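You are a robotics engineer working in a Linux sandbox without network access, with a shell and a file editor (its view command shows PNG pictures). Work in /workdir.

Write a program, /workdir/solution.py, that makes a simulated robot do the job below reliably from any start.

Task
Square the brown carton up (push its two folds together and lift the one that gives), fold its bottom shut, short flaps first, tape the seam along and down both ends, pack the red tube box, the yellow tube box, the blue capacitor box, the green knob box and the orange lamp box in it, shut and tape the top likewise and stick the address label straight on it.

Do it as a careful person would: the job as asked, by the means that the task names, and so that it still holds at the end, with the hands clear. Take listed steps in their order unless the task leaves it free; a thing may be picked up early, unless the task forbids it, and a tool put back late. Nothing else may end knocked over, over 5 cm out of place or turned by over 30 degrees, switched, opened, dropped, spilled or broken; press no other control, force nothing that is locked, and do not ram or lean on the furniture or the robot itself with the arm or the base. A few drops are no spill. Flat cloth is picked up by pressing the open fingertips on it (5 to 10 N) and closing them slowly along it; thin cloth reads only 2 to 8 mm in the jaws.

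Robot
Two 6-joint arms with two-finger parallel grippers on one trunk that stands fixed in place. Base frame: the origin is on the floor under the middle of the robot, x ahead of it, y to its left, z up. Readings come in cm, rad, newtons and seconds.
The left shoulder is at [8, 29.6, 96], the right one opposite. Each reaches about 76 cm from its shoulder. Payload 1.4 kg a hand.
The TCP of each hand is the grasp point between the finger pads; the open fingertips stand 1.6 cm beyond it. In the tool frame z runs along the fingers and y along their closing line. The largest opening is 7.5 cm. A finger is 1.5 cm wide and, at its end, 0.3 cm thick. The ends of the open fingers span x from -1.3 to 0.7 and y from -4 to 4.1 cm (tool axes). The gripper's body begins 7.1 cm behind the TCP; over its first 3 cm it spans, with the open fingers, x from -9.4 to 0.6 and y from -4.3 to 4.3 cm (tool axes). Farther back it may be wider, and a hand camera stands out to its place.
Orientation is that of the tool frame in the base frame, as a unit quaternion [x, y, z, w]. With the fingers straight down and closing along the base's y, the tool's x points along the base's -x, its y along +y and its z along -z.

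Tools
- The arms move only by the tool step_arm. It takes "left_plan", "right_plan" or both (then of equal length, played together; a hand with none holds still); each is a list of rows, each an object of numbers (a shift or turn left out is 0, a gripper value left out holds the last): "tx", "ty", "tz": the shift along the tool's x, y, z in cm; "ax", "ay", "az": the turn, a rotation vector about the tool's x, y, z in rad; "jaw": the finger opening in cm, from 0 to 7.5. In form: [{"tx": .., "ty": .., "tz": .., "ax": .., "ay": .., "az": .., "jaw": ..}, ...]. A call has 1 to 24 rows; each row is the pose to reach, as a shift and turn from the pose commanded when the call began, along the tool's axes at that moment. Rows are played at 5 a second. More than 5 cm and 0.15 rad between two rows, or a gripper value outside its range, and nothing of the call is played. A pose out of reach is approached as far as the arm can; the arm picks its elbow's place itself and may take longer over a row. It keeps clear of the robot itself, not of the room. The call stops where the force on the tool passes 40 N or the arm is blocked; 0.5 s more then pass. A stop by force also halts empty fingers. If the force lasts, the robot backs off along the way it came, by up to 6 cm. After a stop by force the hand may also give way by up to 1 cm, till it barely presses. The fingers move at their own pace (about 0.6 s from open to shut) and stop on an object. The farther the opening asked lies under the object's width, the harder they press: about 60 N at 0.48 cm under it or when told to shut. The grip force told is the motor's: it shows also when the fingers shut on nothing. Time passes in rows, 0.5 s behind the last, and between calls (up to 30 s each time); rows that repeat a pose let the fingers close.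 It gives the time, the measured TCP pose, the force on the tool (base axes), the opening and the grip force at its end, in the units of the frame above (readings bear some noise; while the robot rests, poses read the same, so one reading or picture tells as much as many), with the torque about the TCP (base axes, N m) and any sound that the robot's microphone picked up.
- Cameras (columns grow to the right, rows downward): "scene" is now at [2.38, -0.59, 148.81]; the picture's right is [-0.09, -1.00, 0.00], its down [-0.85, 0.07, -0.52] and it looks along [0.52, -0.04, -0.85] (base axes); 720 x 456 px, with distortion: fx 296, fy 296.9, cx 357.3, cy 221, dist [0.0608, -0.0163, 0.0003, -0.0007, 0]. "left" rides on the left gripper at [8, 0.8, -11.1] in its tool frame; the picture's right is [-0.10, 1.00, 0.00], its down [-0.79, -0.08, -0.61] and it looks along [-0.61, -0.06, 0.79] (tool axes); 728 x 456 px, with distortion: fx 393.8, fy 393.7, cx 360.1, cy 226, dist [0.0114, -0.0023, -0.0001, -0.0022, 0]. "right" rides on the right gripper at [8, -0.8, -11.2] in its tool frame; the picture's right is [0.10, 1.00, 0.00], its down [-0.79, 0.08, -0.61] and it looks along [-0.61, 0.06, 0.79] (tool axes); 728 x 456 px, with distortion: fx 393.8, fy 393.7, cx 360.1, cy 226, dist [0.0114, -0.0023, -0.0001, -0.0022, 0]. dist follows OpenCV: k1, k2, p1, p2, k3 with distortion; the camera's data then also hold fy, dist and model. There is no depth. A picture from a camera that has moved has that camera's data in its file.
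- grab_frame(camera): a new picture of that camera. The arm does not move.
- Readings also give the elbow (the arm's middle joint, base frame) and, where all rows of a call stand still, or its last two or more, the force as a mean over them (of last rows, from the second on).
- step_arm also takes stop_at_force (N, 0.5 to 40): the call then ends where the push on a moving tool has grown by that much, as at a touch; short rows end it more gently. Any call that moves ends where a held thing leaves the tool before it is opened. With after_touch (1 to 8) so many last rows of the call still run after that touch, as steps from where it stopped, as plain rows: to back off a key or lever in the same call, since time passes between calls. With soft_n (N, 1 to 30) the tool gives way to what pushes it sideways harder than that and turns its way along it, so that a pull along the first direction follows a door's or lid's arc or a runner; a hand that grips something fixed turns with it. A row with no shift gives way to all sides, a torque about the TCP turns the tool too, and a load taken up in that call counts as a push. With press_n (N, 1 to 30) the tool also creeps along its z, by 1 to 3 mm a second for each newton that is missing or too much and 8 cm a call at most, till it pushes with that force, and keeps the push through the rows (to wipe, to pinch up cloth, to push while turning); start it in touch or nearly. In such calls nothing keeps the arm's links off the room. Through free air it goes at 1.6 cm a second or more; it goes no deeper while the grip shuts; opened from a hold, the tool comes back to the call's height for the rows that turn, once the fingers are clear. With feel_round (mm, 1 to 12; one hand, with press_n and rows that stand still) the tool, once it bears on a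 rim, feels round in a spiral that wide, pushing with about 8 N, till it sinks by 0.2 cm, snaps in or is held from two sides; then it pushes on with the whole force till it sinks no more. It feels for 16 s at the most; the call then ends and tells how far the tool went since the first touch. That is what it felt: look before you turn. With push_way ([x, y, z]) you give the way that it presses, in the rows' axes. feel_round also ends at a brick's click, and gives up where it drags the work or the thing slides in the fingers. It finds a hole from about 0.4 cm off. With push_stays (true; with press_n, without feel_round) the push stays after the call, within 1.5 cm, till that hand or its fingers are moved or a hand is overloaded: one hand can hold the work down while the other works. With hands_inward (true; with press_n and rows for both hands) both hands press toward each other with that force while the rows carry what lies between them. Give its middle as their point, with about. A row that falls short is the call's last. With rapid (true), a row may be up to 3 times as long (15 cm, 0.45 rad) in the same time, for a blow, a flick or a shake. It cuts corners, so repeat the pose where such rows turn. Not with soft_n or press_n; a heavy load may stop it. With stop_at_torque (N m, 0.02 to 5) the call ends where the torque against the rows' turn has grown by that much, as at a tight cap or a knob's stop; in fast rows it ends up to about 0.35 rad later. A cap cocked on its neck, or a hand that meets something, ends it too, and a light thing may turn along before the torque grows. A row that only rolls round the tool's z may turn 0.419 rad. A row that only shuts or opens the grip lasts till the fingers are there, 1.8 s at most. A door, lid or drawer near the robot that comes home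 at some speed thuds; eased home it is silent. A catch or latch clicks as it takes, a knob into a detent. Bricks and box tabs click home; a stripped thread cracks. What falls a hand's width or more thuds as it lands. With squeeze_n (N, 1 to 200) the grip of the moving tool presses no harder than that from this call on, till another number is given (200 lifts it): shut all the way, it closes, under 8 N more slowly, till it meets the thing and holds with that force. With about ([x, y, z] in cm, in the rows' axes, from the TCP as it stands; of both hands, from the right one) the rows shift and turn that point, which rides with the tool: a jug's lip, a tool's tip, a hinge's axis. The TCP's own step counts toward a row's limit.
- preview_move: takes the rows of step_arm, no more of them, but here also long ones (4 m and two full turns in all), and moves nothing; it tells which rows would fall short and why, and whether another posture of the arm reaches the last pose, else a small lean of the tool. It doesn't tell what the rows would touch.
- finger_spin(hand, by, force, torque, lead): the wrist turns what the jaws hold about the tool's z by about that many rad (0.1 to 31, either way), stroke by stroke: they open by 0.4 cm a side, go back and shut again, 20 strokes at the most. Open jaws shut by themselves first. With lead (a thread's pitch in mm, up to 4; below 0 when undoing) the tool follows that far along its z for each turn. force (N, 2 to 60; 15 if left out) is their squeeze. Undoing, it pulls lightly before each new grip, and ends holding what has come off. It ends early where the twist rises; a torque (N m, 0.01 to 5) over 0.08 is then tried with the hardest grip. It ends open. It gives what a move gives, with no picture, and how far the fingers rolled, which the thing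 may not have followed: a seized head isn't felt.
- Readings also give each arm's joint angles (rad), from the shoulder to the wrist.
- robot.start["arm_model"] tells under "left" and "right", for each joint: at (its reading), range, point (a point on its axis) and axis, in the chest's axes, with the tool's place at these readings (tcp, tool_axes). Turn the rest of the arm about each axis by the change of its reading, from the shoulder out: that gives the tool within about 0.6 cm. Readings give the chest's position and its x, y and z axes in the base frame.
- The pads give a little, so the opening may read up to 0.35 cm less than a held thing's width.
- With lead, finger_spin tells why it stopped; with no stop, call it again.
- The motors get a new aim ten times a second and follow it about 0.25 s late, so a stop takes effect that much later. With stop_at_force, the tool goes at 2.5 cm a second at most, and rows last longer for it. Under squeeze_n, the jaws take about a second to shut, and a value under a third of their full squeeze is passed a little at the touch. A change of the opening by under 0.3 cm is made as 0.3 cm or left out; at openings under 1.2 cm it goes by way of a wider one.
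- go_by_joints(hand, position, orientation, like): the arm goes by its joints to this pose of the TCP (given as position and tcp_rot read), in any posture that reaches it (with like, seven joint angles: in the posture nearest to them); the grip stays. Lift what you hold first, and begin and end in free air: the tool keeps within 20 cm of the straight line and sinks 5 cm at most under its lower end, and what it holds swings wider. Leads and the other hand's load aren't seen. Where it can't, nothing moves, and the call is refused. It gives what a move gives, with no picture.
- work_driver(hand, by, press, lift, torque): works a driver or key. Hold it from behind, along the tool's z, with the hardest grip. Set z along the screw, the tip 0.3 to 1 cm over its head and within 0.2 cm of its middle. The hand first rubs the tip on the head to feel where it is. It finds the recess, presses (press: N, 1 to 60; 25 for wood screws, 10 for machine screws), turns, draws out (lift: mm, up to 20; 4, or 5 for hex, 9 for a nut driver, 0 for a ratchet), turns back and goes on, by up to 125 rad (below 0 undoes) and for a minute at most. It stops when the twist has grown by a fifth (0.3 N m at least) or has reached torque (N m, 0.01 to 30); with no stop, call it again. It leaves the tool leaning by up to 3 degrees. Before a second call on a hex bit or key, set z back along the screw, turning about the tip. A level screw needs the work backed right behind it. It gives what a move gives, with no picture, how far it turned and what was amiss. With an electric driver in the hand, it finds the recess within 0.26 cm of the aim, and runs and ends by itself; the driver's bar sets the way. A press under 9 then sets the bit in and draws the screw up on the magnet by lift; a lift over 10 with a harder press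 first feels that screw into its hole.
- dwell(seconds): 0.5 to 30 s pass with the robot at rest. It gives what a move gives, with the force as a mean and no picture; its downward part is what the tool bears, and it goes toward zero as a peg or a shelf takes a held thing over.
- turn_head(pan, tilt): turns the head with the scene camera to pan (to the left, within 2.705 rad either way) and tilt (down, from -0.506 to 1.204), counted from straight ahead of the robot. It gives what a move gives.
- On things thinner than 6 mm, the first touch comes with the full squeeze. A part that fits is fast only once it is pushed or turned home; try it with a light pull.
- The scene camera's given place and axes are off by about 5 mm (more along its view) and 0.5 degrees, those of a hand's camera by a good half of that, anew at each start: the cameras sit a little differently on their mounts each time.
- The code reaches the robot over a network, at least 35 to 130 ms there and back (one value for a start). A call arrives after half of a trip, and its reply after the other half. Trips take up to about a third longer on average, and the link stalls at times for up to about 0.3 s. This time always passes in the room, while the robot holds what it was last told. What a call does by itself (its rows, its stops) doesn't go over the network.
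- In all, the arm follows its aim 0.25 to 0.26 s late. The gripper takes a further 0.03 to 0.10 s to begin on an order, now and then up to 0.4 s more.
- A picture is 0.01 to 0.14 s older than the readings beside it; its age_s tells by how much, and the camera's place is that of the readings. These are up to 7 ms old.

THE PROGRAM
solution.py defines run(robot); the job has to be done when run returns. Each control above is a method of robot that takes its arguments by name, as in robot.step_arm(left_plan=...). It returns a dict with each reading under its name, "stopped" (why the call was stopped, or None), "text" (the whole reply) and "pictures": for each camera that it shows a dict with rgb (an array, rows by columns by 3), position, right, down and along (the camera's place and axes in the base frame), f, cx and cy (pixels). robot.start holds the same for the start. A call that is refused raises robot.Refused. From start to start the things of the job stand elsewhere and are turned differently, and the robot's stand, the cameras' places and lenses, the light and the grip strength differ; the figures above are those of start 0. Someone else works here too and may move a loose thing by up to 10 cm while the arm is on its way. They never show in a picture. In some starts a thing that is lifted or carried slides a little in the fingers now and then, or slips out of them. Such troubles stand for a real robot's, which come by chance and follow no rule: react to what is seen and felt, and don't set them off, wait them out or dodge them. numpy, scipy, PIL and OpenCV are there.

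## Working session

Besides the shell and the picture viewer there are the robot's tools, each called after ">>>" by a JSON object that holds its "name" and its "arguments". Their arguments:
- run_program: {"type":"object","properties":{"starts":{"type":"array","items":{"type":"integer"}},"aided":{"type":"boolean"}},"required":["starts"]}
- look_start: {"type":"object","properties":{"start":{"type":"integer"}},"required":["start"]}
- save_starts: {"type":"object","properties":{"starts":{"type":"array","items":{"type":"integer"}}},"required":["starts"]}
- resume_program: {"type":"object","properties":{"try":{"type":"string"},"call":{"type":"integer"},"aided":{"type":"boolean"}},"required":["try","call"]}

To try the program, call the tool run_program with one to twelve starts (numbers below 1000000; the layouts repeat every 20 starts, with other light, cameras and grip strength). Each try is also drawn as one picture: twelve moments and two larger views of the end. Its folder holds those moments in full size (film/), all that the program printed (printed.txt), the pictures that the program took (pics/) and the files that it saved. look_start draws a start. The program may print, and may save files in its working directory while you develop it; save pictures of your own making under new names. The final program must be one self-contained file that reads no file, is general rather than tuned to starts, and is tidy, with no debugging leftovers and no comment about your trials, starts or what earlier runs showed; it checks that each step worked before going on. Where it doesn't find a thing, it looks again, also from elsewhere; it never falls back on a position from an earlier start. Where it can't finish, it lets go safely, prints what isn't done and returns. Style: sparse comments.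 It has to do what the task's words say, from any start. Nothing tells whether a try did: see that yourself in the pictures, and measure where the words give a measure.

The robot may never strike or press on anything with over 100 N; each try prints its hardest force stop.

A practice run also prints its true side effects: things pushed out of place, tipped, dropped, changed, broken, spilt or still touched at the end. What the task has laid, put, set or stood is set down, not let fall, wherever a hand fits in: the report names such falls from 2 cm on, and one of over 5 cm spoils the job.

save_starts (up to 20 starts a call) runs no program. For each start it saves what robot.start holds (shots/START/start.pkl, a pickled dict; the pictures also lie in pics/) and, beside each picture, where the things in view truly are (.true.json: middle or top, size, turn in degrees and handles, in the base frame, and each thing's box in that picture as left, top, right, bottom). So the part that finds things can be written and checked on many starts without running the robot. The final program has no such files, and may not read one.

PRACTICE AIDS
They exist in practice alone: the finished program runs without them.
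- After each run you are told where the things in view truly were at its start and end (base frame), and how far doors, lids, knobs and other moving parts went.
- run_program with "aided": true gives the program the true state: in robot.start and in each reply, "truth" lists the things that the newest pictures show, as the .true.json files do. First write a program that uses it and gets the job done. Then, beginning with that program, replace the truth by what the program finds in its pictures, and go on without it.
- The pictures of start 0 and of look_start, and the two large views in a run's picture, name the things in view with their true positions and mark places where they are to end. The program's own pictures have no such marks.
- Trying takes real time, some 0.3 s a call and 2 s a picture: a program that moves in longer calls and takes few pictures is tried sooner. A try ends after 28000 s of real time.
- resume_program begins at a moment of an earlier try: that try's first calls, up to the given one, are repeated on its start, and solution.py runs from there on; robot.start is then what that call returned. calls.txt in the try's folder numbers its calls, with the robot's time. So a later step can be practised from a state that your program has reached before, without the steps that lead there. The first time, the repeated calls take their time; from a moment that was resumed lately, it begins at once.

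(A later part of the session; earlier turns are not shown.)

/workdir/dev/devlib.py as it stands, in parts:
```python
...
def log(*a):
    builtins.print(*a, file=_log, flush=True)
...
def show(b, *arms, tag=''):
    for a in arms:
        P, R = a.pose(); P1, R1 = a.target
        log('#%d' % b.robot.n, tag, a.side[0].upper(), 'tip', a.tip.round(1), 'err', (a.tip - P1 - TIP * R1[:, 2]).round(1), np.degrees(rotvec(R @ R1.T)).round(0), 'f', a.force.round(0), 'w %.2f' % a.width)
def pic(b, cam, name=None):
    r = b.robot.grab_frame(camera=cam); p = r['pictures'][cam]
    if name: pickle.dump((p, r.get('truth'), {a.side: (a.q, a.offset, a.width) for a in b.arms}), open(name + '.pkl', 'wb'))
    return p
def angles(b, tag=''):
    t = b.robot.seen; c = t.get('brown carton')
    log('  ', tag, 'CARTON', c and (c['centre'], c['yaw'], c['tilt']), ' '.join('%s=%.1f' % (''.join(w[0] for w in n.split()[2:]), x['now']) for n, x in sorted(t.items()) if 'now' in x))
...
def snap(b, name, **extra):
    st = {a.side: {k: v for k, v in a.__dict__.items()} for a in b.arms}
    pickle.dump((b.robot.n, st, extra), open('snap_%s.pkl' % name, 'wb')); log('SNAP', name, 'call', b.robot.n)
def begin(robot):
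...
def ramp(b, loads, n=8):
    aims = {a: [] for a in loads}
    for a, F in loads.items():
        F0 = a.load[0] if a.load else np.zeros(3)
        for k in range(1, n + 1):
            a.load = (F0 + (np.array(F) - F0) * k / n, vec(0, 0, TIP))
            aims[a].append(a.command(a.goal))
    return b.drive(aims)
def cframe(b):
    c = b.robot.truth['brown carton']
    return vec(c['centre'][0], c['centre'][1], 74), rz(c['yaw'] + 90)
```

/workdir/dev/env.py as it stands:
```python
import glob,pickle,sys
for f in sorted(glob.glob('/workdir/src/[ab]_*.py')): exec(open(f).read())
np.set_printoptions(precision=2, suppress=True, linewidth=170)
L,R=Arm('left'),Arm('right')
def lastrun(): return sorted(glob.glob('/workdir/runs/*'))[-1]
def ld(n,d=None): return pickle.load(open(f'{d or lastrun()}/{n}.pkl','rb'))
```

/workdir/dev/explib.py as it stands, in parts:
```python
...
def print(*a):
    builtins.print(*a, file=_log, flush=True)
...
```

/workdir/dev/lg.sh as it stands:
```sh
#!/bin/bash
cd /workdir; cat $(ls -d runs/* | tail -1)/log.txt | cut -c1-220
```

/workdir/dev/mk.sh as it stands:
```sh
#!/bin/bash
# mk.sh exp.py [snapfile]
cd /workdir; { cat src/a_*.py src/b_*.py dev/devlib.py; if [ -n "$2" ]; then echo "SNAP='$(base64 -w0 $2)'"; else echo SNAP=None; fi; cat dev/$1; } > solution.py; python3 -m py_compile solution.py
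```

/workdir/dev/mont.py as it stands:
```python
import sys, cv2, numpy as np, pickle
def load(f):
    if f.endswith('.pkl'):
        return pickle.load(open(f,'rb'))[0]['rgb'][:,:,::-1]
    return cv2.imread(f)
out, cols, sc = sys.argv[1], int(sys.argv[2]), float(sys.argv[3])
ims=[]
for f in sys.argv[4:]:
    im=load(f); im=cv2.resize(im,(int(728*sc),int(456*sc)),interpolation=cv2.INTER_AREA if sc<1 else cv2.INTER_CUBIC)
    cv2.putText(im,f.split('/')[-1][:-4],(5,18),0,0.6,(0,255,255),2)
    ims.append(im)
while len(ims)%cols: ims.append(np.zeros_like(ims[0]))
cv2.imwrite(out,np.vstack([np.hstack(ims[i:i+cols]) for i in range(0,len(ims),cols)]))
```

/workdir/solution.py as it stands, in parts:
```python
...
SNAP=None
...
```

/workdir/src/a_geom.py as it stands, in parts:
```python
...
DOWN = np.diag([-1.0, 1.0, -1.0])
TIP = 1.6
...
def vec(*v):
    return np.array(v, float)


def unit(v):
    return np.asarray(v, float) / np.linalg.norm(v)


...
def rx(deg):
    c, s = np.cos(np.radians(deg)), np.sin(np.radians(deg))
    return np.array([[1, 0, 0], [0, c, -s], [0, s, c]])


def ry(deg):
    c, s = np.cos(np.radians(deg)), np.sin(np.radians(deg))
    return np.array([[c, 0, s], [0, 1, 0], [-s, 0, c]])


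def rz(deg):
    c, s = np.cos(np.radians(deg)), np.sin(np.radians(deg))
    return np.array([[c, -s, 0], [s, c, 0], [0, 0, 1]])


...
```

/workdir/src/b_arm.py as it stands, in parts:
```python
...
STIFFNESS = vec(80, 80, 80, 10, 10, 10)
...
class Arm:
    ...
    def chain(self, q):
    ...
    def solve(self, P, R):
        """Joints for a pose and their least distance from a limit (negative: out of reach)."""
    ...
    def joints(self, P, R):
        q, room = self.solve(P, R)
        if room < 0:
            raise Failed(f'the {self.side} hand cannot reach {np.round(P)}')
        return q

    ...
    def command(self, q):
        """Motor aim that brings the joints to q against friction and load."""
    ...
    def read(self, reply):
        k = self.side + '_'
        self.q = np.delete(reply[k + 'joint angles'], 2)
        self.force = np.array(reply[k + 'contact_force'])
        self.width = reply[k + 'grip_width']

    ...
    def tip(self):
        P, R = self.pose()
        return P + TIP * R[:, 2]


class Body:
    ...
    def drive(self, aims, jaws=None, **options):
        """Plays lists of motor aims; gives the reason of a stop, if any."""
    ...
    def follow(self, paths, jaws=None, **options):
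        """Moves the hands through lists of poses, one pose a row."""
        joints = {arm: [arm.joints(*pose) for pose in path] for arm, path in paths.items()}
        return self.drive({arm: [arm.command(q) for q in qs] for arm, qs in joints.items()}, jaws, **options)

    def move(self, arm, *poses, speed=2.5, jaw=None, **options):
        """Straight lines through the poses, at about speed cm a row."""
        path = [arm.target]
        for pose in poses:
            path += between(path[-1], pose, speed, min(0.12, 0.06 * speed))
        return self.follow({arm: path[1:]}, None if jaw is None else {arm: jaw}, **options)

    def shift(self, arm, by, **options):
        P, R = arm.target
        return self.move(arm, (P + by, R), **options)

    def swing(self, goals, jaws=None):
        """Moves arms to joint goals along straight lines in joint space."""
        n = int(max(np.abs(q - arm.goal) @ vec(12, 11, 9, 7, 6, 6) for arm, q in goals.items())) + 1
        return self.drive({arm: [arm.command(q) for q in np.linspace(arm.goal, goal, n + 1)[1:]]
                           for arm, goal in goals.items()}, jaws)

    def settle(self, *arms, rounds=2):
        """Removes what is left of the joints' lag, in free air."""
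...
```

View /workdir/tmp/a.png

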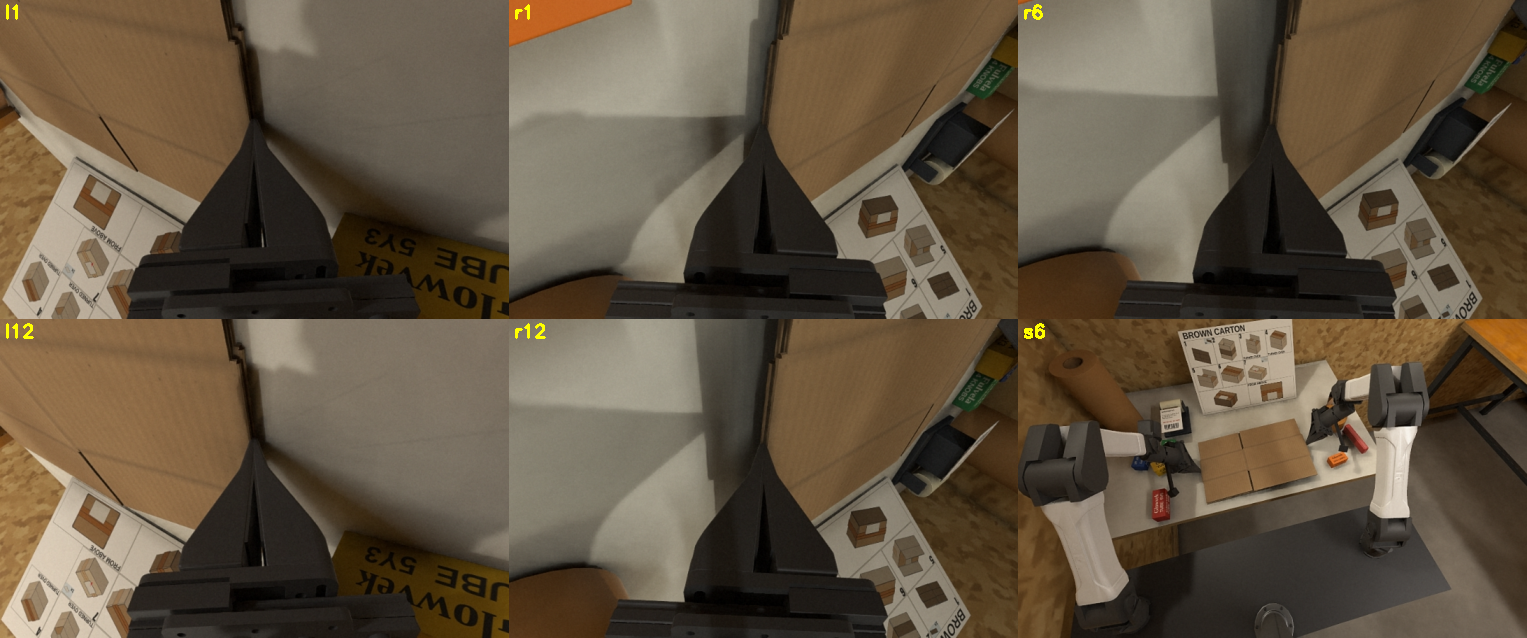

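```bash
cd /workdir
cat > dev/e10.py <<'E'
def run(robot):
    b = begin(robot); L, R = b.arms
    b.robot.truth = b.extra['truth']
    O, W = cframe(b)
    A, C = O + W @ [0, 12, 0], O + W @ [0, -29, 0]
    RL, RR = rx(-35) @ ry(-10) @ DOWN, rx(38) @ ry(-10) @ DOWN
    b.swing({L: L.joints(*tip(A + [0, 1.5, 8], RL)), R: R.joints(*tip(C + [0, -1.5, 8], RR))})
    b.move(L, tip(A + [0, 1.5, 1.5], RL)); b.move(R, tip(C + [0, -1.5, 1.5], RR)); b.settle(L, R)
    for a in (L, R):
        b.shift(a, vec(0, 0, -2), speed=0.4); show(b, a, tag='down')
    zl, zr = L.tip[2], R.tip[2]
    b.move(L, tip([A[0], A[1] + 0.2, zl - 0.3], RL), speed=0.4)
    b.move(R, tip([C[0], C[1] - 1.5, zr + 0.6], RR), speed=0.4); b.settle(R)
    b.move(R, tip([C[0], C[1] + 0.3, zr + 0.6], RR), speed=0.4); show(b, L, R)
    ramp(b, {L: [0, -6, -6], R: [0, 6, 0]}); show(b, L, R, tag='6N')
    c0 = R.tip
    b.shift(R, vec(0, 0, 2), speed=0.4)
    ramp(b, {L: [0, -14, -8], R: [0, 14, 0]}); show(b, L, R)
    def arc(t0, t1):
        aims = {L: [], R: []}
        for t in np.arange(t0 + 2.5, t1 + 0.1, 2.5):
            F = np.interp(t, [8, 30], [14, 4]); s, c = np.sin(np.radians(t)), np.cos(np.radians(t))
            P = c0 + [0, 17 * (1 - c), 17 * s - 0.6]
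            u = unit(A - P) * [0, 1, 1]
            R.load = (u * F, vec(0, 0, TIP)); L.load = (vec(0, -u[1] * F, -4), vec(0, 0, TIP))
            aims[R].append(R.command(R.joints(*tip(P, RR))))
            aims[L].append(L.command(L.joints(*tip(A + [0, 0.2, zl - 74.3], rx(-np.interp(t, [30, 90], [35, 55])) @ ry(-10) @ DOWN))))
        b.drive(aims); show(b, L, R, tag='arc%d' % t1); pic(b, 'scene', 's%d' % t1); angles(b)
    arc(7.5, 30); arc(30, 60); arc(60, 90); pic(b, 'right', 'r90')
    snap(b, 'sq90', truth=b.robot.truth)
    R.load = None
    b.shift(R, vec(0, -1, 0), speed=0.3)
    for k in range(4):
        b.shift(R, vec(0, -3, -0.5 * k), speed=0.6); pic(b, 'scene', 'b%d' % k); angles(b)
    b.robot.dwell(seconds=10); pic(b, 'scene'); angles(b)
E
dev/mk.sh e10.py runs/011_start10/snap_clear.pkl
```

```text
(no output)
```

>>> {"name": "resume_program", "arguments": {"try": "011_start10", "call": 13, "aided": true}}

```text
start 10: the program ran to its end; ended at 81 s after 33 calls; force stops 0; side effects: order yellow is still touched; picture: runs/012_start10/film.png
truly, at the start (base frame, cm): brown carton middle [49.0, -0.7, 74.2], turned -90.0 degrees; red tube box middle [36.5, 17.1, 76.0], turned -71.0 degrees; brown carton inside top [44.5, -0.7, 82.8], turned -90.0 degrees; yellow tube box middle [49.8, 18.7, 76.0], turned -156.0 degrees; blue capacitor box middle [56.7, 34.2, 75.5], turned 75.0 degrees; green knob box middle [59.4, 24.4, 75.6], turned -100.0 degrees; orange lamp box middle [38.5, -36.7, 75.5], turned -170.0 degrees; address label middle [68.5, 20.8, 81.5], turned -90.0 degrees; brown carton back bottom flap middle [39.6, -17.7, 75.2], turned to 0.0 degrees (shut 90.0, open 0.0); brown carton front bottom flap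 middle [39.6, -0.7, 74.2], turned to 0.0 degrees (shut 90.0, open 0.0); brown carton left bottom flap middle [40.0, 2.8, 74.9], turned to 0.0 degrees (shut 90.0, open 0.0); brown carton back wall middle [49.0, -17.7, 75.2], turned to 178.0 degrees (shut 90.0, open 0.0); brown carton left wall middle [49.0, 2.8, 74.9], turned to 2.0 degrees (shut 90.0, open 0.0); brown carton back top flap middle [58.4, -17.7, 75.2], turned to 0.0 degrees (shut 90.0, open 0.0); brown carton left top flap middle [58.0, 2.8, 74.9], turned to 0.0 degrees (shut 90.0, open 0.0); brown carton front top flap middle [58.4, -0.7, 74.2], turned to 0.0 degrees (shut 90.0, open 0.0)
truly, at the end (base frame, cm): brown carton middle [47.5, 1.1, 74.2], turned -92.0 degrees; red tube box middle [36.6, 27.8, 76.0], turned -92.0 degrees; brown carton inside top [43.0, 1.2, 82.9], turned -92.0 degrees; yellow tube box middle [52.6, 24.7, 76.0], turned -160.0 degrees; blue capacitor box middle [56.7, 34.2, 75.5], turned 75.0 degrees; green knob box middle [59.5, 24.4, 75.6], turned -99.0 degrees; orange lamp box middle [38.5, -36.7, 75.5], turned -170.0 degrees; address label middle [68.5, 20.8, 81.5], turned -90.0 degrees; brown carton left wall middle [47.6, 5.8, 78.8], turned to 29.9 degrees (shut 90.0, open 0.0); brown carton back wall middle [47.0, -13.6, 83.0], turned to 150.1 degrees (shut 90.0, open 0.0); brown carton left bottom flap middle [38.7, 6.1, 78.8], turned to 0.0 degrees (shut 90.0, open 0.0); brown carton right wall middle [46.9, -18.4, 78.4], turned to 29.9 degrees (shut 90.0, open 0.0); brown carton left top flap middle [56.6, 5.5, 78.8], turned to 0.0 degrees (shut 90.0, open 0.0); brown carton back top flap middle [56.4, -14.0, 83.0], turned to 0.0 degrees (shut 90.0, open 0.0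); brown carton right top flap middle [55.8, -18.7, 78.4], turned to 0.0 degrees (shut 90.0, open 0.0); brown carton back bottom flap middle [37.6, -13.3, 83.0], turned to 0.0 degrees (shut 90.0, open 0.0)
truly, parts that move: brown carton back bottom flap turns from 90 (shut) to 0 (open) degrees: 0 at the start, 0 to 0 on the way, 0 at the end; brown carton front bottom flap turns from 90 (shut) to 0 (open) degrees: 0 at the start, 0 to 0 on the way, -0 at the end; brown carton left bottom flap turns from 90 (shut) to 0 (open) degrees: 0 at the start, 0 to 0 on the way, 0 at the end; brown carton back wall turns from 90 (shut) to 0 (open) degrees: 178 at the start, 83 to 178 on the way, 150.1 at the end; brown carton left wall turns from 90 (shut) to 0 (open) degrees: 2 at the start, 2 to 97 on the way, 29.9 at the end; brown carton back top flap turns from 90 (shut) to 0 (open) degrees: 0 at the start, 0 to 0 on the way, 0 at the end; brown carton left top flap turns from 90 (shut) to 0 (open) degrees: 0 at the start, 0 to 0 on the way, 0 at the end; brown carton front top flap turns from 90 (shut) to 0 (open) degrees: 0 at the start, 0 to 0 on the way, 0 at the end
```

```bash
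cd /workdir; dev/lg.sh; d=$(ls -d runs/* | tail -1); tail -3 $d/calls.txt; python3 dev/mont.py tmp/a.png 2 0.9 $d/s60.pkl $d/s90.pkl $d/r90.pkl $d/b3.pkl
```

```text
#19 down L tip [47.3 14.8 74.3] err [ 0.1 -0.1  0.8] [-1.  0.  1.] f [0. 1. 7.] w 0.00
#20 down R tip [ 47.4 -29.2  74. ] err [ 0.2 -0.1  0.5] [ 0. -1.  0.] f [-2.  0.  4.] w 0.00
#25  L tip [47.8 13.7 74.5] err [0.6 0.1 0.4] [ 0. -1.  1.] f [-2.  0. -1.] w 0.00
#25  R tip [ 47.5 -27.5  74.7] err [ 0.3 -0.2  0.1] [ 0. -0. -0.] f [ 8. -5. -4.] w 0.00
#26 6N L tip [47.7 13.6 74.5] err [0.5 0.  0.4] [ 0. -1.  0.] f [-2.  4.  3.] w 0.00
#26 6N R tip [ 47.3 -27.2  74.7] err [0.1 0.1 0.1] [ 0. -0. -1.] f [ 7. -8. -3.] w 0.00
#28  L tip [47.5 13.4 74.5] err [ 0.3 -0.2  0.5] [ 0. -1.  0.] f [-0. 14.  6.] w 0.00
#28  R tip [ 47.2 -26.7  77.2] err [-0.   0.6  0.6] [ 1.  1. -0.] f [  2. -12.  -3.] w 0.00
#29 arc30 L tip [47.9 13.9 74.3] err [0.7 0.3 0.3] [ 1. -1.  1.] f [-0.  4.  1.] w 0.00
#29 arc30 R tip [ 47.4 -25.3  82.7] err [ 0.1 -0.4  0. ] [-1.  0. -1.] f [-1. -4. -3.] w 0.00
    CARTON ([47.3, 2.2, 74.6], -90.0, 2) btf=0.0 bw=156.0 fbf=0.0 ftf=0.0 lbf=0.0 ltf=0.0 lw=24.0 rbf=-0.0
#31 arc60 L tip [47.7 13.8 74.3] err [0.5 0.2 0.3] [ 1. -2. -1.] f [-4.  2. 10.] w 0.00
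#31 arc60 R tip [ 47.3 -18.6  89. ] err [-0.   0.1  0.1] [-0.  0.  0.] f [ 1. -4. -2.] w 0.00
    CARTON ([47.6, 2.1, 74.2], -91.0, 0) btf=0.0 bw=119.4 fbf=0.0 lbf=0.0 ltf=0.0 lw=60.6 rbf=-0.0 rtf=-0.0
#33 arc90 L tip [47.7 13.4 75.8] err [ 0.5 -0.2  1.8] [-1. -3. -1.] f [-8.  3. 16.] w 0.00
#33 arc90 R tip [47.4 -9.8 91.3] err [0.1 0.4 0.2] [ 0. -0. -0.] f [-10.  -3.  -0.] w 0.00
    CARTON ([47.5, 1.5, 75.0], -92.0, 4) bw=83.1 fbf=0.0 lbf=0.0 ltf=0.0 lw=96.9 rbf=-0.0 rtf=-0.0 rw=96.9
SNAP sq90 call 35
    CARTON ([47.5, 1.5, 75.0], -92.0, 4) bw=98.5 fbf=0.0 lbf=0.0 ltf=0.0 lw=81.5 rbf=-0.0 rtf=-0.0 rw=81.5
    CARTON ([47.5, 1.1, 74.2], -92.0, 0) bbf=0.0 btf=0.0 bw=150.1 fbf=-0.0 lbf=0.0 ltf=0.0 lw=29.9 rw=29.9
    CARTON ([47.5, 1.1, 74.2], -92.0, 0) bbf=0.0 btf=0.0 bw=150.1 lbf=0.0 ltf=0.0 lw=29.9 rtf=0.0 rw=29.9
    CARTON ([47.5, 1.1, 74.2], -92.0, 0) bbf=0.0 btf=0.0 bw=150.1 lbf=0.0 ltf=0.0 lw=29.9 rtf=0.0 rw=29.9
    CARTON ([47.5, 1.1, 74.2], -92.0, 0) bbf=0.0 btf=0.0 bw=150.1 lbf=0.0 ltf=0.0 lw=29.9 rtf=0.0 rw=29.9
44 70.8 s grab_frame
45 81.3 s dwell
46 81.4 s grab_frame
```

View /workdir/tmp/a.png

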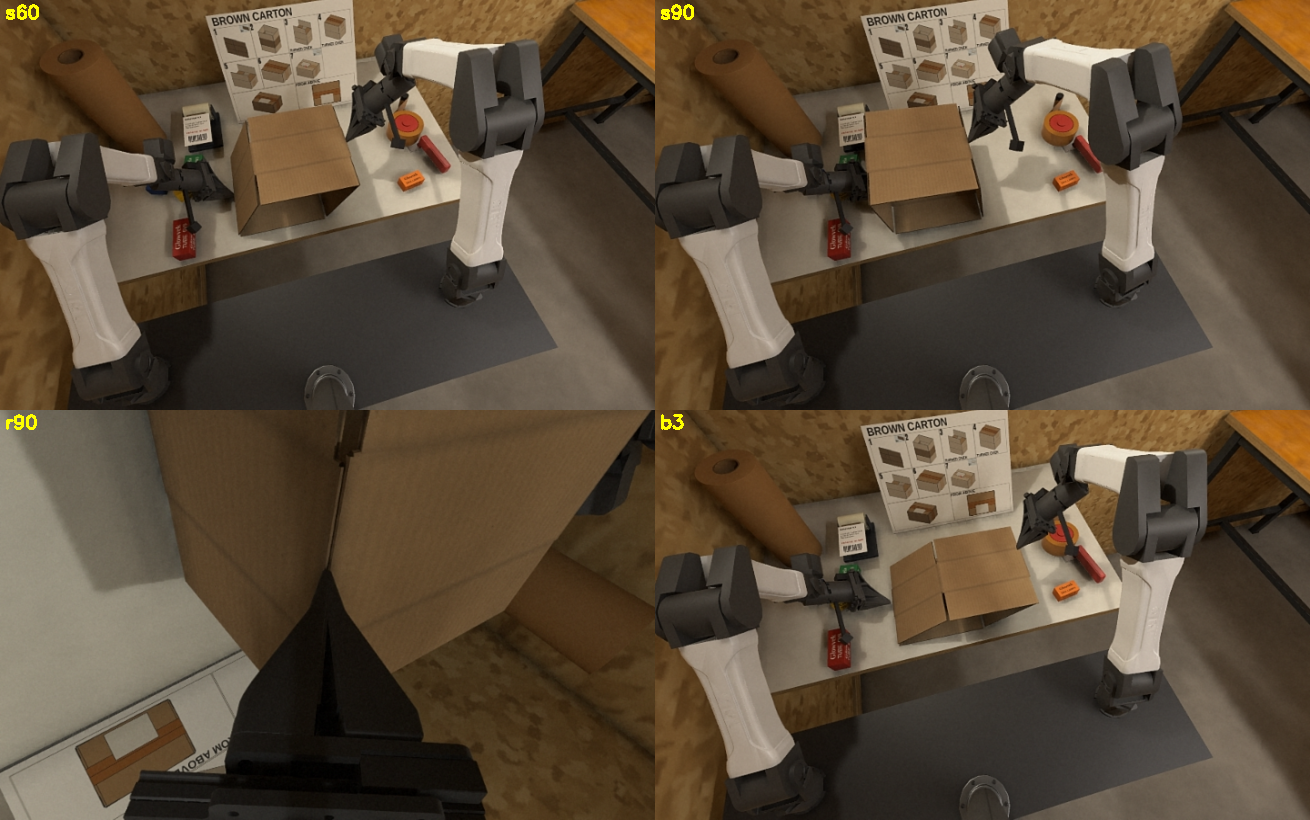

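```bash
cd /workdir
python3 - <<'E'
s=open('/workdir/dev/e10.py').read()
i=s.index("    arc(7.5, 30)")
s=s[:i].replace("[14, 4]","[14, 5]").replace("rx(-np.interp(t, [30, 90], [35, 55])) @ ry(-10) @ DOWN","RL")+'''    arc(7.5, 70)
    def arc2(t0, t1, F=4):
        aims = []
        for t in np.linspace(t0, t1, int(abs(t1 - t0) / 3) + 1)[1:]:
            s, c = np.sin(np.radians(t)), np.cos(np.radians(t))
            R.load = (vec(0, 0, -F), vec(0, 0, TIP))
            aims.append(R.command(R.joints(*tip(c0 + [0, 17 * (1 - c), 17 * s - 0.6], RR))))
        b.drive({R: aims}); show(b, R, tag='arc%d' % t1); pic(b, 'scene', 's%d' % t1); angles(b)
    ramp(b, {L: [0, 0, 0], R: [0, 0, -4]}); L.load = None
    b.shift(L, vec(0, 3, 4)); b.shift(L, vec(-5, 15, 18))
    arc2(70, 100); snap(b, 'sq100', truth=b.robot.truth, c0=c0); arc2(100, 140)
    ramp(b, {R: [0, 0, 0]}); arc2(140, 115, 0); arc2(115, 90, 0)
    R.load = None
    b.shift(R, vec(0, -5, 3), speed=0.6); pic(b, 'scene', 'b0'); angles(b)
    b.shift(R, vec(0, -8, 3)); pic(b, 'scene', 'b1'); angles(b)
    snap(b, 'free', truth=b.robot.truth)
'''
open('/workdir/dev/e11.py','w').write(s)
E
dev/mk.sh e11.py runs/011_start10/snap_clear.pkl
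```

```text
(no output)
```

>>> {"name": "resume_program", "arguments": {"try": "011_start10", "call": 13, "aided": true}}

```text
start 10: the program ran to its end; ended at 82 s after 34 calls; force stops 0; side effects: none; picture: runs/013_start10/film.png
truly, at the start (base frame, cm): brown carton middle [49.0, -0.7, 74.2], turned -90.0 degrees; red tube box middle [36.5, 17.1, 76.0], turned -71.0 degrees; brown carton inside top [44.5, -0.7, 82.8], turned -90.0 degrees; yellow tube box middle [49.8, 18.7, 76.0], turned -156.0 degrees; blue capacitor box middle [56.7, 34.2, 75.5], turned 75.0 degrees; green knob box middle [59.4, 24.4, 75.6], turned -100.0 degrees; orange lamp box middle [38.5, -36.7, 75.5], turned -170.0 degrees; address label middle [68.5, 20.8, 81.5], turned -90.0 degrees; brown carton back bottom flap middle [39.6, -17.7, 75.2], turned to 0.0 degrees (shut 90.0, open 0.0); brown carton front bottom flap middle [39.6, -0.7, 74.2], turned to 0.0 degrees (shut 90.0, open 0.0); brown carton left bottom flap middle [40.0, 2.8, 74.9], turned to 0.0 degrees (shut 90.0, open 0.0); brown carton back wall middle [49.0, -17.7, 75.2], turned to 178.0 degrees (shut 90.0, open 0.0); brown carton left wall middle [49.0, 2.8, 74.9], turned to 2.0 degrees (shut 90.0, open 0.0); brown carton back top flap middle [58.4, -17.7, 75.2], turned to 0.0 degrees (shut 90.0, open 0.0); brown carton left top flap middle [58.0, 2.8, 74.9], turned to 0.0 degrees (shut 90.0, open 0.0); brown carton front top flap middle [58.4, -0.7, 74.2], turned to 0.0 degrees (shut 90.0, open 0.0)
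truly, at the end (base frame, cm): brown carton middle [46.6, 6.6, 74.2], turned -91.0 degrees; red tube box middle [36.6, 27.8, 76.0], turned -92.0 degrees; brown carton inside top [42.2, 6.7, 82.8], turned -91.0 degrees; yellow tube box middle [52.5, 25.0, 76.0], turned -161.0 degrees; blue capacitor box middle [56.7, 34.2, 75.5], turned 75.0 degrees; green knob box middle [59.4, 24.4, 75.6], turned -100.0 degrees; orange lamp box middle [38.5, -36.7, 75.5], turned -170.0 degrees; address label middle [68.5, 20.8, 81.5], turned -90.0 degrees; brown carton back wall middle [46.2, -9.8, 78.9], turned to 165.2 degrees (shut 90.0, open 0.0); brown carton right wall middle [46.1, -13.6, 76.4], turned to 14.8 degrees (shut 90.0, open 0.0); brown carton back top flap middle [55.6, -10.0, 78.9], turned to -0.0 degrees (shut 90.0, open 0.0); brown carton right top flap middle [55.1, -13.9, 76.4], turned to 0.1 degrees (shut 90.0, open 0.0); brown carton back bottom flap middle [36.8, -9.6, 78.9], turned to 0.0 degrees (shut 90.0, open 0.0); brown carton right bottom flap middle [37.1, -13.4, 76.4], turned to 0.1 degrees (shut 90.0, open 0.0); red tape gun middle [53.4, -43.3, 76.9], turned 10.0 degrees; brown carton left bottom flap middle [37.8, 10.7, 76.7], turned to 0.2 degrees (shut 90.0, open 0.0)
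truly, parts that move: brown carton back bottom flap turns from 90 (shut) to 0 (open) degrees: 0 at the start, 0 to 0 on the way, 0 at the end; brown carton front bottom flap turns from 90 (shut) to 0 (open) degrees: 0 at the start, 0 to 0.5 on the way, 0.5 at the end; brown carton left bottom flap turns from 90 (shut) to 0 (open) degrees: 0 at the start, 0 to 0.2 on the way, 0.2 at the end; brown carton back wall turns from 90 (shut) to 0 (open) degrees: 178 at the start, 107.2 to 178 on the way, 165.2 at the end; brown carton left wall turns from 90 (shut) to 0 (open) degrees: 2 at the start, 2 to 72.8 on the way, 14.8 at the end; brown carton back top flap turns from 90 (shut) to 0 (open) degrees: 0 at the start, 0 to 0 on the way, -0 at the end; brown carton left top flap turns from 90 (shut) to 0 (open) degrees: 0 at the start, 0 to 0.1 on the way, 0.1 at the end; brown carton front top flap turns from 90 (shut) to 0 (open) degrees: 0 at the start, 0 to 0.7 on the way, 0.7 at the end
```

```bash
cd /workdir; dev/lg.sh | tail -n +10; d=$(ls -d runs/* | tail -1); python3 dev/mont.py tmp/a.png 2 0.7 $d/s100.pkl $d/s140.pkl $d/s90.pkl $d/b1.pkl
```

```text
#30 arc70 R tip [ 47.7 -15.4  90.5] err [0.2 0.7 0.5] [ 1. -1.  0.] f [-0. -4. -2.] w 0.00
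    CARTON ([47.4, 1.9, 74.2], -91.0, 0) btf=0.0 bw=107.2 lbf=0.0 ltf=0.0 lw=72.8 rbf=-0.0 rtf=-0.0 rw=72.8
#35 arc100 R tip [47.2 -8.2 89.3] err [-0.4 -0.9 -1.5] [-3.  1. -0.] f [-10.  -3.  -1.] w 0.00
    CARTON ([46.6, 6.6, 74.2], -91.0, 0) bbf=0.0 btf=-0.0 bw=165.2 fbf=0.5 ftf=0.7 lw=14.8 rbf=0.1 rw=14.8
SNAP sq100 call 36
#37 arc140 R tip [46.9  1.7 83.2] err [-0.6 -1.  -1.8] [-3.  2. -1.] f [-10.  -5.  -0.] w 0.00
    CARTON ([46.6, 6.6, 74.2], -91.0, 0) bbf=0.0 btf=-0.0 bw=165.2 fbf=0.5 ftf=0.7 lbf=0.2 ltf=0.1 lw=14.8
#40 arc115 R tip [47.7 -3.  89.6] err [0.1 0.1 0.1] [ 0. -1.  1.] f [10.  4. -1.] w 0.00
    CARTON ([46.6, 6.6, 74.2], -91.0, 0) bbf=0.0 btf=-0.0 bw=165.2 ftf=0.7 ltf=0.1 lw=14.8 rbf=0.1 rw=14.8
#42 arc90 R tip [ 47.6 -10.4  91.2] err [ 0.1 -0.1  0.1] [ 0. -0.  0.] f [ 9.  2. -0.] w 0.00
    CARTON ([46.6, 6.6, 74.2], -91.0, 0) bbf=0.0 btf=-0.0 bw=165.2 fbf=0.5 ftf=0.7 lw=14.8 rbf=0.1 rw=14.8
    CARTON ([46.6, 6.6, 74.2], -91.0, 0) bbf=0.0 btf=-0.0 bw=165.2 ftf=0.7 lbf=0.2 lw=14.8 rbf=0.1 rw=14.8
    CARTON ([46.6, 6.6, 74.2], -91.0, 0) bbf=0.0 btf=-0.0 bw=165.2 lbf=0.2 lw=14.8 rbf=0.1 rw=14.8
SNAP free call 47
```

View /workdir/tmp/a.png

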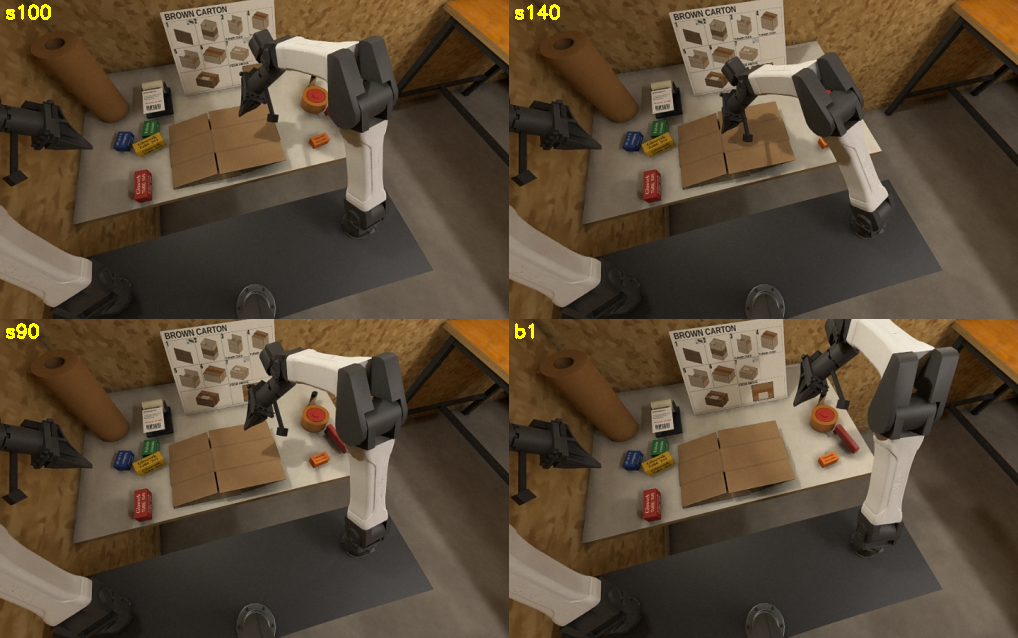

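```bash
cd /workdir; python3 - <<'E'
s=open('/workdir/dev/e11.py').read()
s=s.replace("arc(7.5, 70)","arc(7.5, 85)").replace("[14, 5]","[14, 6]")
i=s.index("    ramp(b, {L: [0, 0, 0], R")
s=s[:i]+'''    ramp(b, {L: [0, -2, -4], R: [0, 2.5, -8]}); show(b, L, R)
    ramp(b, {L: [0, 0, 0]}); L.load = None
    b.shift(L, vec(0, 3, 4), speed=0.7); pic(b, 'scene', 's85'); angles(b); b.shift(L, vec(-5, 15, 18))
    snap(b, 'sq90', truth=b.robot.truth, c0=c0)
    arc2(85, 110, 8); arc2(110, 130, 6); arc2(130, 150, 4)
    ramp(b, {R: [0, 0, 0]}); arc2(150, 130, 0); arc2(130, 110, 0); arc2(110, 90, 0); arc2(90, 70, 0); arc2(70, 50, 0)
    R.load = None
    b.shift(R, vec(0, -5, 3), speed=0.6); pic(b, 'scene', 'b0'); angles(b)
    snap(b, 'free', truth=b.robot.truth)
'''
s=s.replace("R.load = (vec(0, 0, -F), vec(0, 0, TIP))","R.load = (vec(0, F * 0.25 * (t < 120), -F), vec(0, 0, TIP))")
open('/workdir/dev/e12.py','w').write(s)
E
dev/mk.sh e12.py runs/011_start10/snap_clear.pkl
```

```text
(no output)
```

>>> {"name": "resume_program", "arguments": {"try": "011_start10", "call": 13, "aided": true}}

```text
start 10: the program ran to its end; ended at 90 s after 42 calls; force stops 0; side effects: none; picture: runs/014_start10/film.png
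truly, at the start (base frame, cm): brown carton middle [49.0, -0.7, 74.2], turned -90.0 degrees; red tube box middle [36.5, 17.1, 76.0], turned -71.0 degrees; brown carton inside top [44.5, -0.7, 82.8], turned -90.0 degrees; yellow tube box middle [49.8, 18.7, 76.0], turned -156.0 degrees; blue capacitor box middle [56.7, 34.2, 75.5], turned 75.0 degrees; green knob box middle [59.4, 24.4, 75.6], turned -100.0 degrees; orange lamp box middle [38.5, -36.7, 75.5], turned -170.0 degrees; address label middle [68.5, 20.8, 81.5], turned -90.0 degrees; brown carton back bottom flap middle [39.6, -17.7, 75.2], turned to 0.0 degrees (shut 90.0, open 0.0); brown carton front bottom flap middle [39.6, -0.7, 74.2], turned to 0.0 degrees (shut 90.0, open 0.0); brown carton left bottom flap middle [40.0, 2.8, 74.9], turned to 0.0 degrees (shut 90.0, open 0.0); brown carton back wall middle [49.0, -17.7, 75.2], turned to 178.0 degrees (shut 90.0, open 0.0); brown carton left wall middle [49.0, 2.8, 74.9], turned to 2.0 degrees (shut 90.0, open 0.0); brown carton back top flap middle [58.4, -17.7, 75.2], turned to 0.0 degrees (shut 90.0, open 0.0); brown carton left top flap middle [58.0, 2.8, 74.9], turned to 0.0 degrees (shut 90.0, open 0.0); brown carton front top flap middle [58.4, -0.7, 74.2], turned to 0.0 degrees (shut 90.0, open 0.0)
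truly, at the end (base frame, cm): brown carton middle [47.8, 3.2, 74.2], turned -92.0 degrees; red tube box middle [36.6, 27.8, 76.0], turned -92.0 degrees; brown carton inside top [43.4, 3.4, 82.8], turned -92.0 degrees; yellow tube box middle [52.5, 26.5, 76.0], turned -164.0 degrees; blue capacitor box middle [56.7, 34.2, 75.5], turned 75.0 degrees; green knob box middle [59.5, 24.5, 75.6], turned -100.0 degrees; orange lamp box middle [38.5, -36.7, 75.5], turned -170.0 degrees; address label middle [68.5, 20.8, 81.5], turned -90.0 degrees; brown carton right wall middle [47.4, -10.2, 82.8], turned to 81.9 degrees (shut 90.0, open 0.0); brown carton right top flap middle [56.4, -10.5, 82.7], turned to -0.0 degrees (shut 90.0, open 0.0); brown carton right bottom flap middle [38.4, -9.9, 82.7], turned to -0.0 degrees (shut 90.0, open 0.0); red tape gun middle [53.4, -43.3, 76.9], turned 10.0 degrees; brown carton left bottom flap middle [39.2, 14.5, 82.8], turned to 0.0 degrees (shut 90.0, open 0.0); brown carton left wall middle [48.2, 14.2, 82.8], turned to 81.9 degrees (shut 90.0, open 0.0); brown carton back wall middle [47.8, 0.8, 91.4], turned to 98.1 degrees (shut 90.0, open 0.0); brown carton back top flap middle [57.1, 0.5, 91.4], turned to 0.0 degrees (shut 90.0, open 0.0)
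truly, parts that move: brown carton back bottom flap turns from 90 (shut) to 0 (open) degrees: 0 at the start, 0 to 0 on the way, 0 at the end; brown carton front bottom flap turns from 90 (shut) to 0 (open) degrees: 0 at the start, 0 to 0 on the way, 0 at the end; brown carton left bottom flap turns from 90 (shut) to 0 (open) degrees: 0 at the start, 0 to 0 on the way, 0 at the end; brown carton back wall turns from 90 (shut) to 0 (open) degrees: 178 at the start, 45 to 178 on the way, 98.1 at the end; brown carton left wall turns from 90 (shut) to 0 (open) degrees: 2 at the start, 2 to 89.2 on the way, 81.9 at the end; brown carton back top flap turns from 90 (shut) to 0 (open) degrees: 0 at the start, 0 to 0 on the way, 0 at the end; brown carton left top flap turns from 90 (shut) to 0 (open) degrees: 0 at the start, 0 to 0 on the way, 0 at the end; brown carton front top flap turns from 90 (shut) to 0 (open) degrees: 0 at the start, 0 to 0 on the way, 0 at the end
```

```bash
cd /workdir; dev/lg.sh | tail -n +9; d=$(ls -d runs/* | tail -1); python3 dev/mont.py tmp/a.png 2 0.7 $d/s85.pkl $d/s150.pkl $d/s90.pkl $d/b0.pkl
```

```text
#30 arc85 L tip [47.8 13.6 74.3] err [0.6 0.  0.4] [ 2. -1.  0.] f [0. 6. 0.] w 0.00
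#30 arc85 R tip [ 47.6 -10.7  91.3] err [0.1 1.1 0.3] [ 2. -1.  1.] f [-7. -2.  2.] w 0.00
    CARTON ([47.3, 1.9, 74.3], -91.0, 1) btf=0.0 bw=90.9 lbf=0.0 ltf=0.0 lw=89.1 rbf=-0.0 rtf=-0.0 rw=89.1
#32  L tip [47.8 13.7 74.3] err [0.6 0.1 0.3] [ 2. -1.  1.] f [-2.  2.  0.] w 0.00
#32  R tip [ 47.7 -11.   91.1] err [0.2 0.8 0.1] [ 1. -1.  0.] f [-9. -1.  5.] w 0.00
    CARTON ([47.3, 1.8, 74.2], -91.0, 0) btf=0.0 bw=91.4 lbf=0.0 ltf=0.0 lw=88.6 rbf=-0.0 rtf=-0.0 rw=88.6
SNAP sq90 call 36
#37 arc110 R tip [47.1 -3.6 89.8] err [-0.5  0.9 -0.3] [1. 0. 1.] f [-8. -1.  4.] w 0.00
    CARTON ([47.3, 1.8, 74.2], -91.0, 0) bbf=0.0 btf=0.0 bw=65.7 fbf=0.0 ftf=0.0 rbf=-0.0 rtf=-0.0 rw=114.3
#39 arc130 R tip [47.3  0.8 86.5] err [-0.2  0.2 -0.6] [-1.  0. -0.] f [-6. -2.  3.] w 0.00
    CARTON ([47.2, 1.1, 74.2], -91.0, 0) bbf=0.0 btf=0.0 bw=45.0 fbf=0.0 ftf=0.0 rbf=-0.0 rtf=-0.0 rw=135.0
#41 arc150 R tip [48.5  4.6 86.3] err [1.  0.2 3.7] [ 3. -2. -1.] f [ -8. -10.  14.] w 0.00
    CARTON ([48.6, 4.6, 74.2], -92.0, 0) bbf=0.0 btf=0.0 bw=45.0 fbf=0.0 ftf=0.0 rbf=-0.0 rtf=-0.0 rw=135.0
#44 arc130 R tip [47.8  1.2 88.2] err [0.3 0.6 1.1] [ 2. -1.  1.] f [ 9.  5. -1.] w 0.00
    CARTON ([47.8, 3.2, 74.2], -92.0, 0) bbf=0.0 btf=0.0 bw=52.7 fbf=0.0 ftf=0.0 rbf=-0.0 rtf=-0.0 rw=127.3
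#46 arc110 R tip [47.7 -4.2 90.9] err [0.2 0.3 0.8] [ 1. -1.  1.] f [8. 3. 1.] w 0.00
    CARTON ([47.8, 3.2, 74.2], -92.0, 0) bbf=0.0 btf=0.0 bw=73.1 fbf=0.0 lbf=0.0 rbf=-0.0 rtf=-0.0 rw=106.9
#48 arc90 R tip [ 47.7 -10.2  91.5] err [0.1 0.1 0.4] [ 1. -1.  0.] f [10.  2.  0.] w 0.00
    CARTON ([47.8, 3.2, 74.2], -92.0, 0) bbf=0.0 btf=0.0 bw=93.4 lbf=0.0 lw=86.6 rbf=-0.0 rtf=-0.0 rw=86.6
#50 arc70 R tip [ 47.7 -16.2  90.5] err [ 0.2 -0.1  0.4] [ 0. -1.  0.] f [-0.  0.  4.] w 0.00
    CARTON ([47.8, 3.2, 74.2], -92.0, 0) bbf=0.0 btf=0.0 bw=98.1 lbf=0.0 lw=81.9 rbf=-0.0 rtf=-0.0 rw=81.9
#52 arc50 R tip [ 47.8 -21.3  87.4] err [ 0.3 -0.   0.3] [ 0. -1.  0.] f [-1. -0.  2.] w 0.00
    CARTON ([47.8, 3.2, 74.2], -92.0, 0) bbf=0.0 btf=0.0 bw=98.1 lbf=0.0 lw=81.9 rbf=-0.0 rtf=-0.0 rw=81.9
    CARTON ([47.8, 3.2, 74.2], -92.0, 0) btf=0.0 bw=98.1 lbf=0.0 lw=81.9 rbf=-0.0 rtf=-0.0 rw=81.9
SNAP free call 55
```

View /workdir/tmp/a.png

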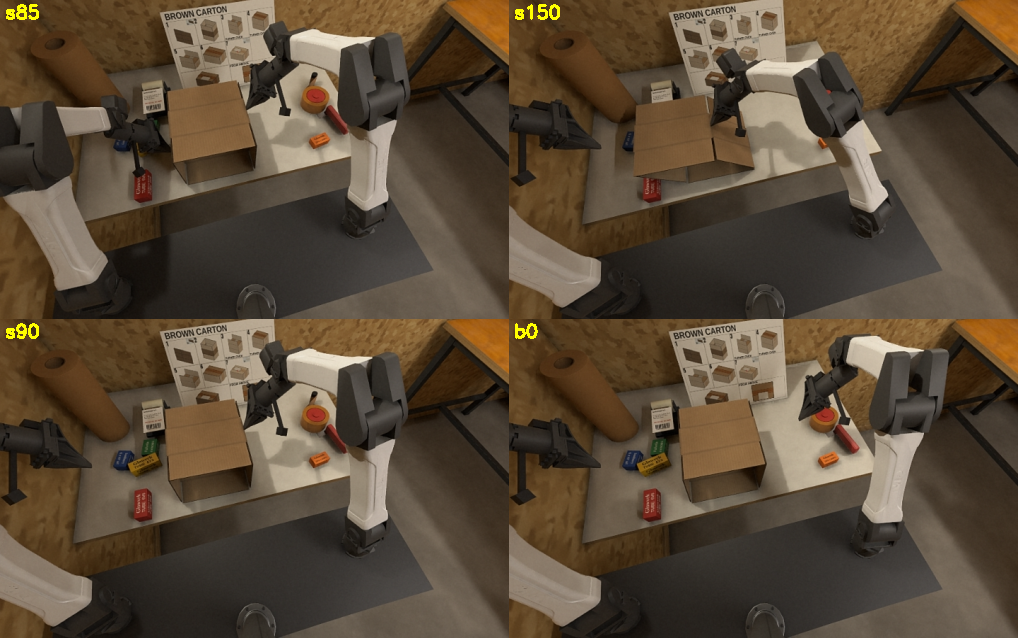

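```bash
cd /workdir
cat > dev/e13.py <<'E'
def run(robot):
    b = begin(robot); L, R = b.arms
    H = vec(42.25, 7, 91.35)
    def pose(f, r=5.0):
        s, c = np.sin(np.radians(f)), np.cos(np.radians(f))
        p = H + r * vec(-c, 0, -s) + 0.7 * vec(-s, 0, c)
        return tip(p, rz(-15) @ ry(-np.interp(f, [0, 135], [35, 88])) @ rz(-90) @ DOWN)
    b.swing({L: L.joints(*tip(H + [-5, 0, 6], pose(0)[1]))})
    def go(f0, f1):
        b.follow({L: [pose(f) for f in np.linspace(f0, f1, int(abs(f1 - f0) / 6) + 2)]})
        pic(b, 'scene', 's%d' % f1); t = dict(b.robot.seen)
        if 'brown carton back bottom flap' not in t: pic(b, 'left'); t = b.robot.seen
        log('aim', f1, 'flap', t.get('brown carton back bottom flap', {}).get('now'), 't', L.force.round(0))
    b.move(L, pose(-10))
    for pk in (30, 60, 90):
        go(-10, pk); go(pk, -10)
    go(-10, 90); b.robot.dwell(seconds=25); go(90, -10); b.robot.dwell(seconds=20); go(-10, -11)
    for pk in (110, 130, 150):
        go(-10, pk); angles(b); go(pk, -10)
    angles(b)
E
dev/mk.sh e13.py runs/014_start10/snap_sq90.pkl; python3 - <<'E'
exec(open('/workdir/dev/env.py').read())
H = vec(42.25, 7, 91.35)
for f in (-10,60,100,150):
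    s, c = np.sin(np.radians(f)), np.cos(np.radians(f))
    p = H + 5 * vec(-c, 0, -s) + 0.7 * vec(-s, 0, c)
    P,Q=tip(p, rz(-15) @ ry(-np.interp(f, [0, 135], [35, 88])) @ rz(-90) @ DOWN)
    q,m=L.solve(P,Q); print(q,m,Q[:,0],L.chain(q)[2][3])
E
```

```text
[ 0.88  0.08  2.05  0.49  1.91 -1.04] 0.9988866352722474 [ 0.26  0.97 -0.  ] [ 23.86   8.28 114.29]
[ 0.94  0.23  2.52 -0.51  2.14 -1.17] 0.5317760267883265 [ 0.26  0.97 -0.  ] [ 19.52  11.47 101.46]
[ 0.89  0.57  2.57 -1.24  2.17 -1.38] 0.29647960099790915 [ 0.26  0.97 -0.  ] [19.92 12.73 93.7 ]
[ 0.81  0.81  2.47 -1.66  2.12 -1.55] -0.12945609568679006 [ 0.26  0.97 -0.  ] [22.36 12.82 89.18]
```

```bash
cd /workdir; sed -i 's/rz(-15) @ ry(-np.interp(f, \[0, 135\], \[35, 88\]))/rz(-25) @ ry(-np.interp(f, [0, 135], [35, 75]))/' dev/e13.py; dev/mk.sh e13.py runs/014_start10/snap_sq90.pkl
```

```text
(no output)
```

>>> {"name": "resume_program", "arguments": {"try": "014_start10", "call": 36, "aided": true}}

```text
start 10: the program ran to its end; ended at 192 s after 39 calls; force stops 0; side effects: order carton right is still touched; order carton back is still touched; picture: runs/015_start10/film.png
truly, at the start (base frame, cm): brown carton middle [49.0, -0.7, 74.2], turned -90.0 degrees; red tube box middle [36.5, 17.1, 76.0], turned -71.0 degrees; brown carton inside top [44.5, -0.7, 82.8], turned -90.0 degrees; yellow tube box middle [49.8, 18.7, 76.0], turned -156.0 degrees; blue capacitor box middle [56.7, 34.2, 75.5], turned 75.0 degrees; green knob box middle [59.4, 24.4, 75.6], turned -100.0 degrees; orange lamp box middle [38.5, -36.7, 75.5], turned -170.0 degrees; address label middle [68.5, 20.8, 81.5], turned -90.0 degrees; brown carton back bottom flap middle [39.6, -17.7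, 75.2], turned to 0.0 degrees (shut 90.0, open 0.0); brown carton front bottom flap middle [39.6, -0.7, 74.2], turned to 0.0 degrees (shut 90.0, open 0.0); brown carton left bottom flap middle [40.0, 2.8, 74.9], turned to 0.0 degrees (shut 90.0, open 0.0); brown carton back wall middle [49.0, -17.7, 75.2], turned to 178.0 degrees (shut 90.0, open 0.0); brown carton left wall middle [49.0, 2.8, 74.9], turned to 2.0 degrees (shut 90.0, open 0.0); brown carton back top flap middle [58.4, -17.7, 75.2], turned to 0.0 degrees (shut 90.0, open 0.0); brown carton left top flap middle [58.0, 2.8, 74.9], turned to 0.0 degrees (shut 90.0, open 0.0); brown carton front top flap middle [58.4, -0.7, 74.2], turned to 0.0 degrees (shut 90.0, open 0.0)
truly, at the end (base frame, cm): brown carton middle [55.1, 6.8, 74.2], turned -110.0 degrees; red tube box middle [36.6, 27.8, 76.0], turned -92.0 degrees; brown carton inside top [51.0, 8.3, 83.0], turned -110.0 degrees; yellow tube box middle [52.8, 26.0, 76.0], turned -157.0 degrees; blue capacitor box middle [56.7, 34.2, 75.5], turned 75.0 degrees; green knob box middle [60.1, 24.8, 75.6], turned -102.0 degrees; orange lamp box middle [38.5, -36.7, 75.5], turned -170.0 degrees; address label middle [68.5, 20.8, 81.5], turned -90.0 degrees; brown carton right wall middle [49.7, -8.5, 81.8], turned to 61.4 degrees (shut 90.0, open 0.0); brown carton back bottom flap middle [43.8, 2.3, 89.1], turned to 8.0 degrees (shut 90.0, open 0.0); brown carton right bottom flap middle [41.2, -5.5, 81.8], turned to -1.6 degrees (shut 90.0, open 0.0); brown carton back wall middle [52.6, -0.9, 89.5], turned to 118.6 degrees (shut 90.0, open 0.0); brown carton right top flap middle [58.2, -11.5, 81.7], turned to -0.0 degrees (shut 90.0, open 0.0);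 brown carton back top flap middle [61.4, -4.1, 89.4], turned to 0.0 degrees (shut 90.0, open 0.0); brown carton left bottom flap middle [49.5, 17.5, 82.1], turned to 0.0 degrees (shut 90.0, open 0.0); brown carton front bottom flap middle [46.3, 10.0, 74.4], turned to 0.0 degrees (shut 90.0, open 0.0)
truly, parts that move: brown carton back bottom flap turns from 90 (shut) to 0 (open) degrees: 0 at the start, 0 to 32.4 on the way, 8 at the end; brown carton front bottom flap turns from 90 (shut) to 0 (open) degrees: 0 at the start, 0 to 0 on the way, 0 at the end; brown carton left bottom flap turns from 90 (shut) to 0 (open) degrees: 0 at the start, 0 to 0 on the way, 0 at the end; brown carton back wall turns from 90 (shut) to 0 (open) degrees: 178 at the start, 90.8 to 178 on the way, 118.6 at the end; brown carton left wall turns from 90 (shut) to 0 (open) degrees: 2 at the start, 2 to 89.2 on the way, 83.8 at the end; brown carton back top flap turns from 90 (shut) to 0 (open) degrees: 0 at the start, 0 to 0 on the way, 0 at the end; brown carton left top flap turns from 90 (shut) to 0 (open) degrees: 0 at the start, 0 to 0 on the way, 0 at the end; brown carton front top flap turns from 90 (shut) to 0 (open) degrees: 0 at the start, 0 to 0 on the way, 0 at the end
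```

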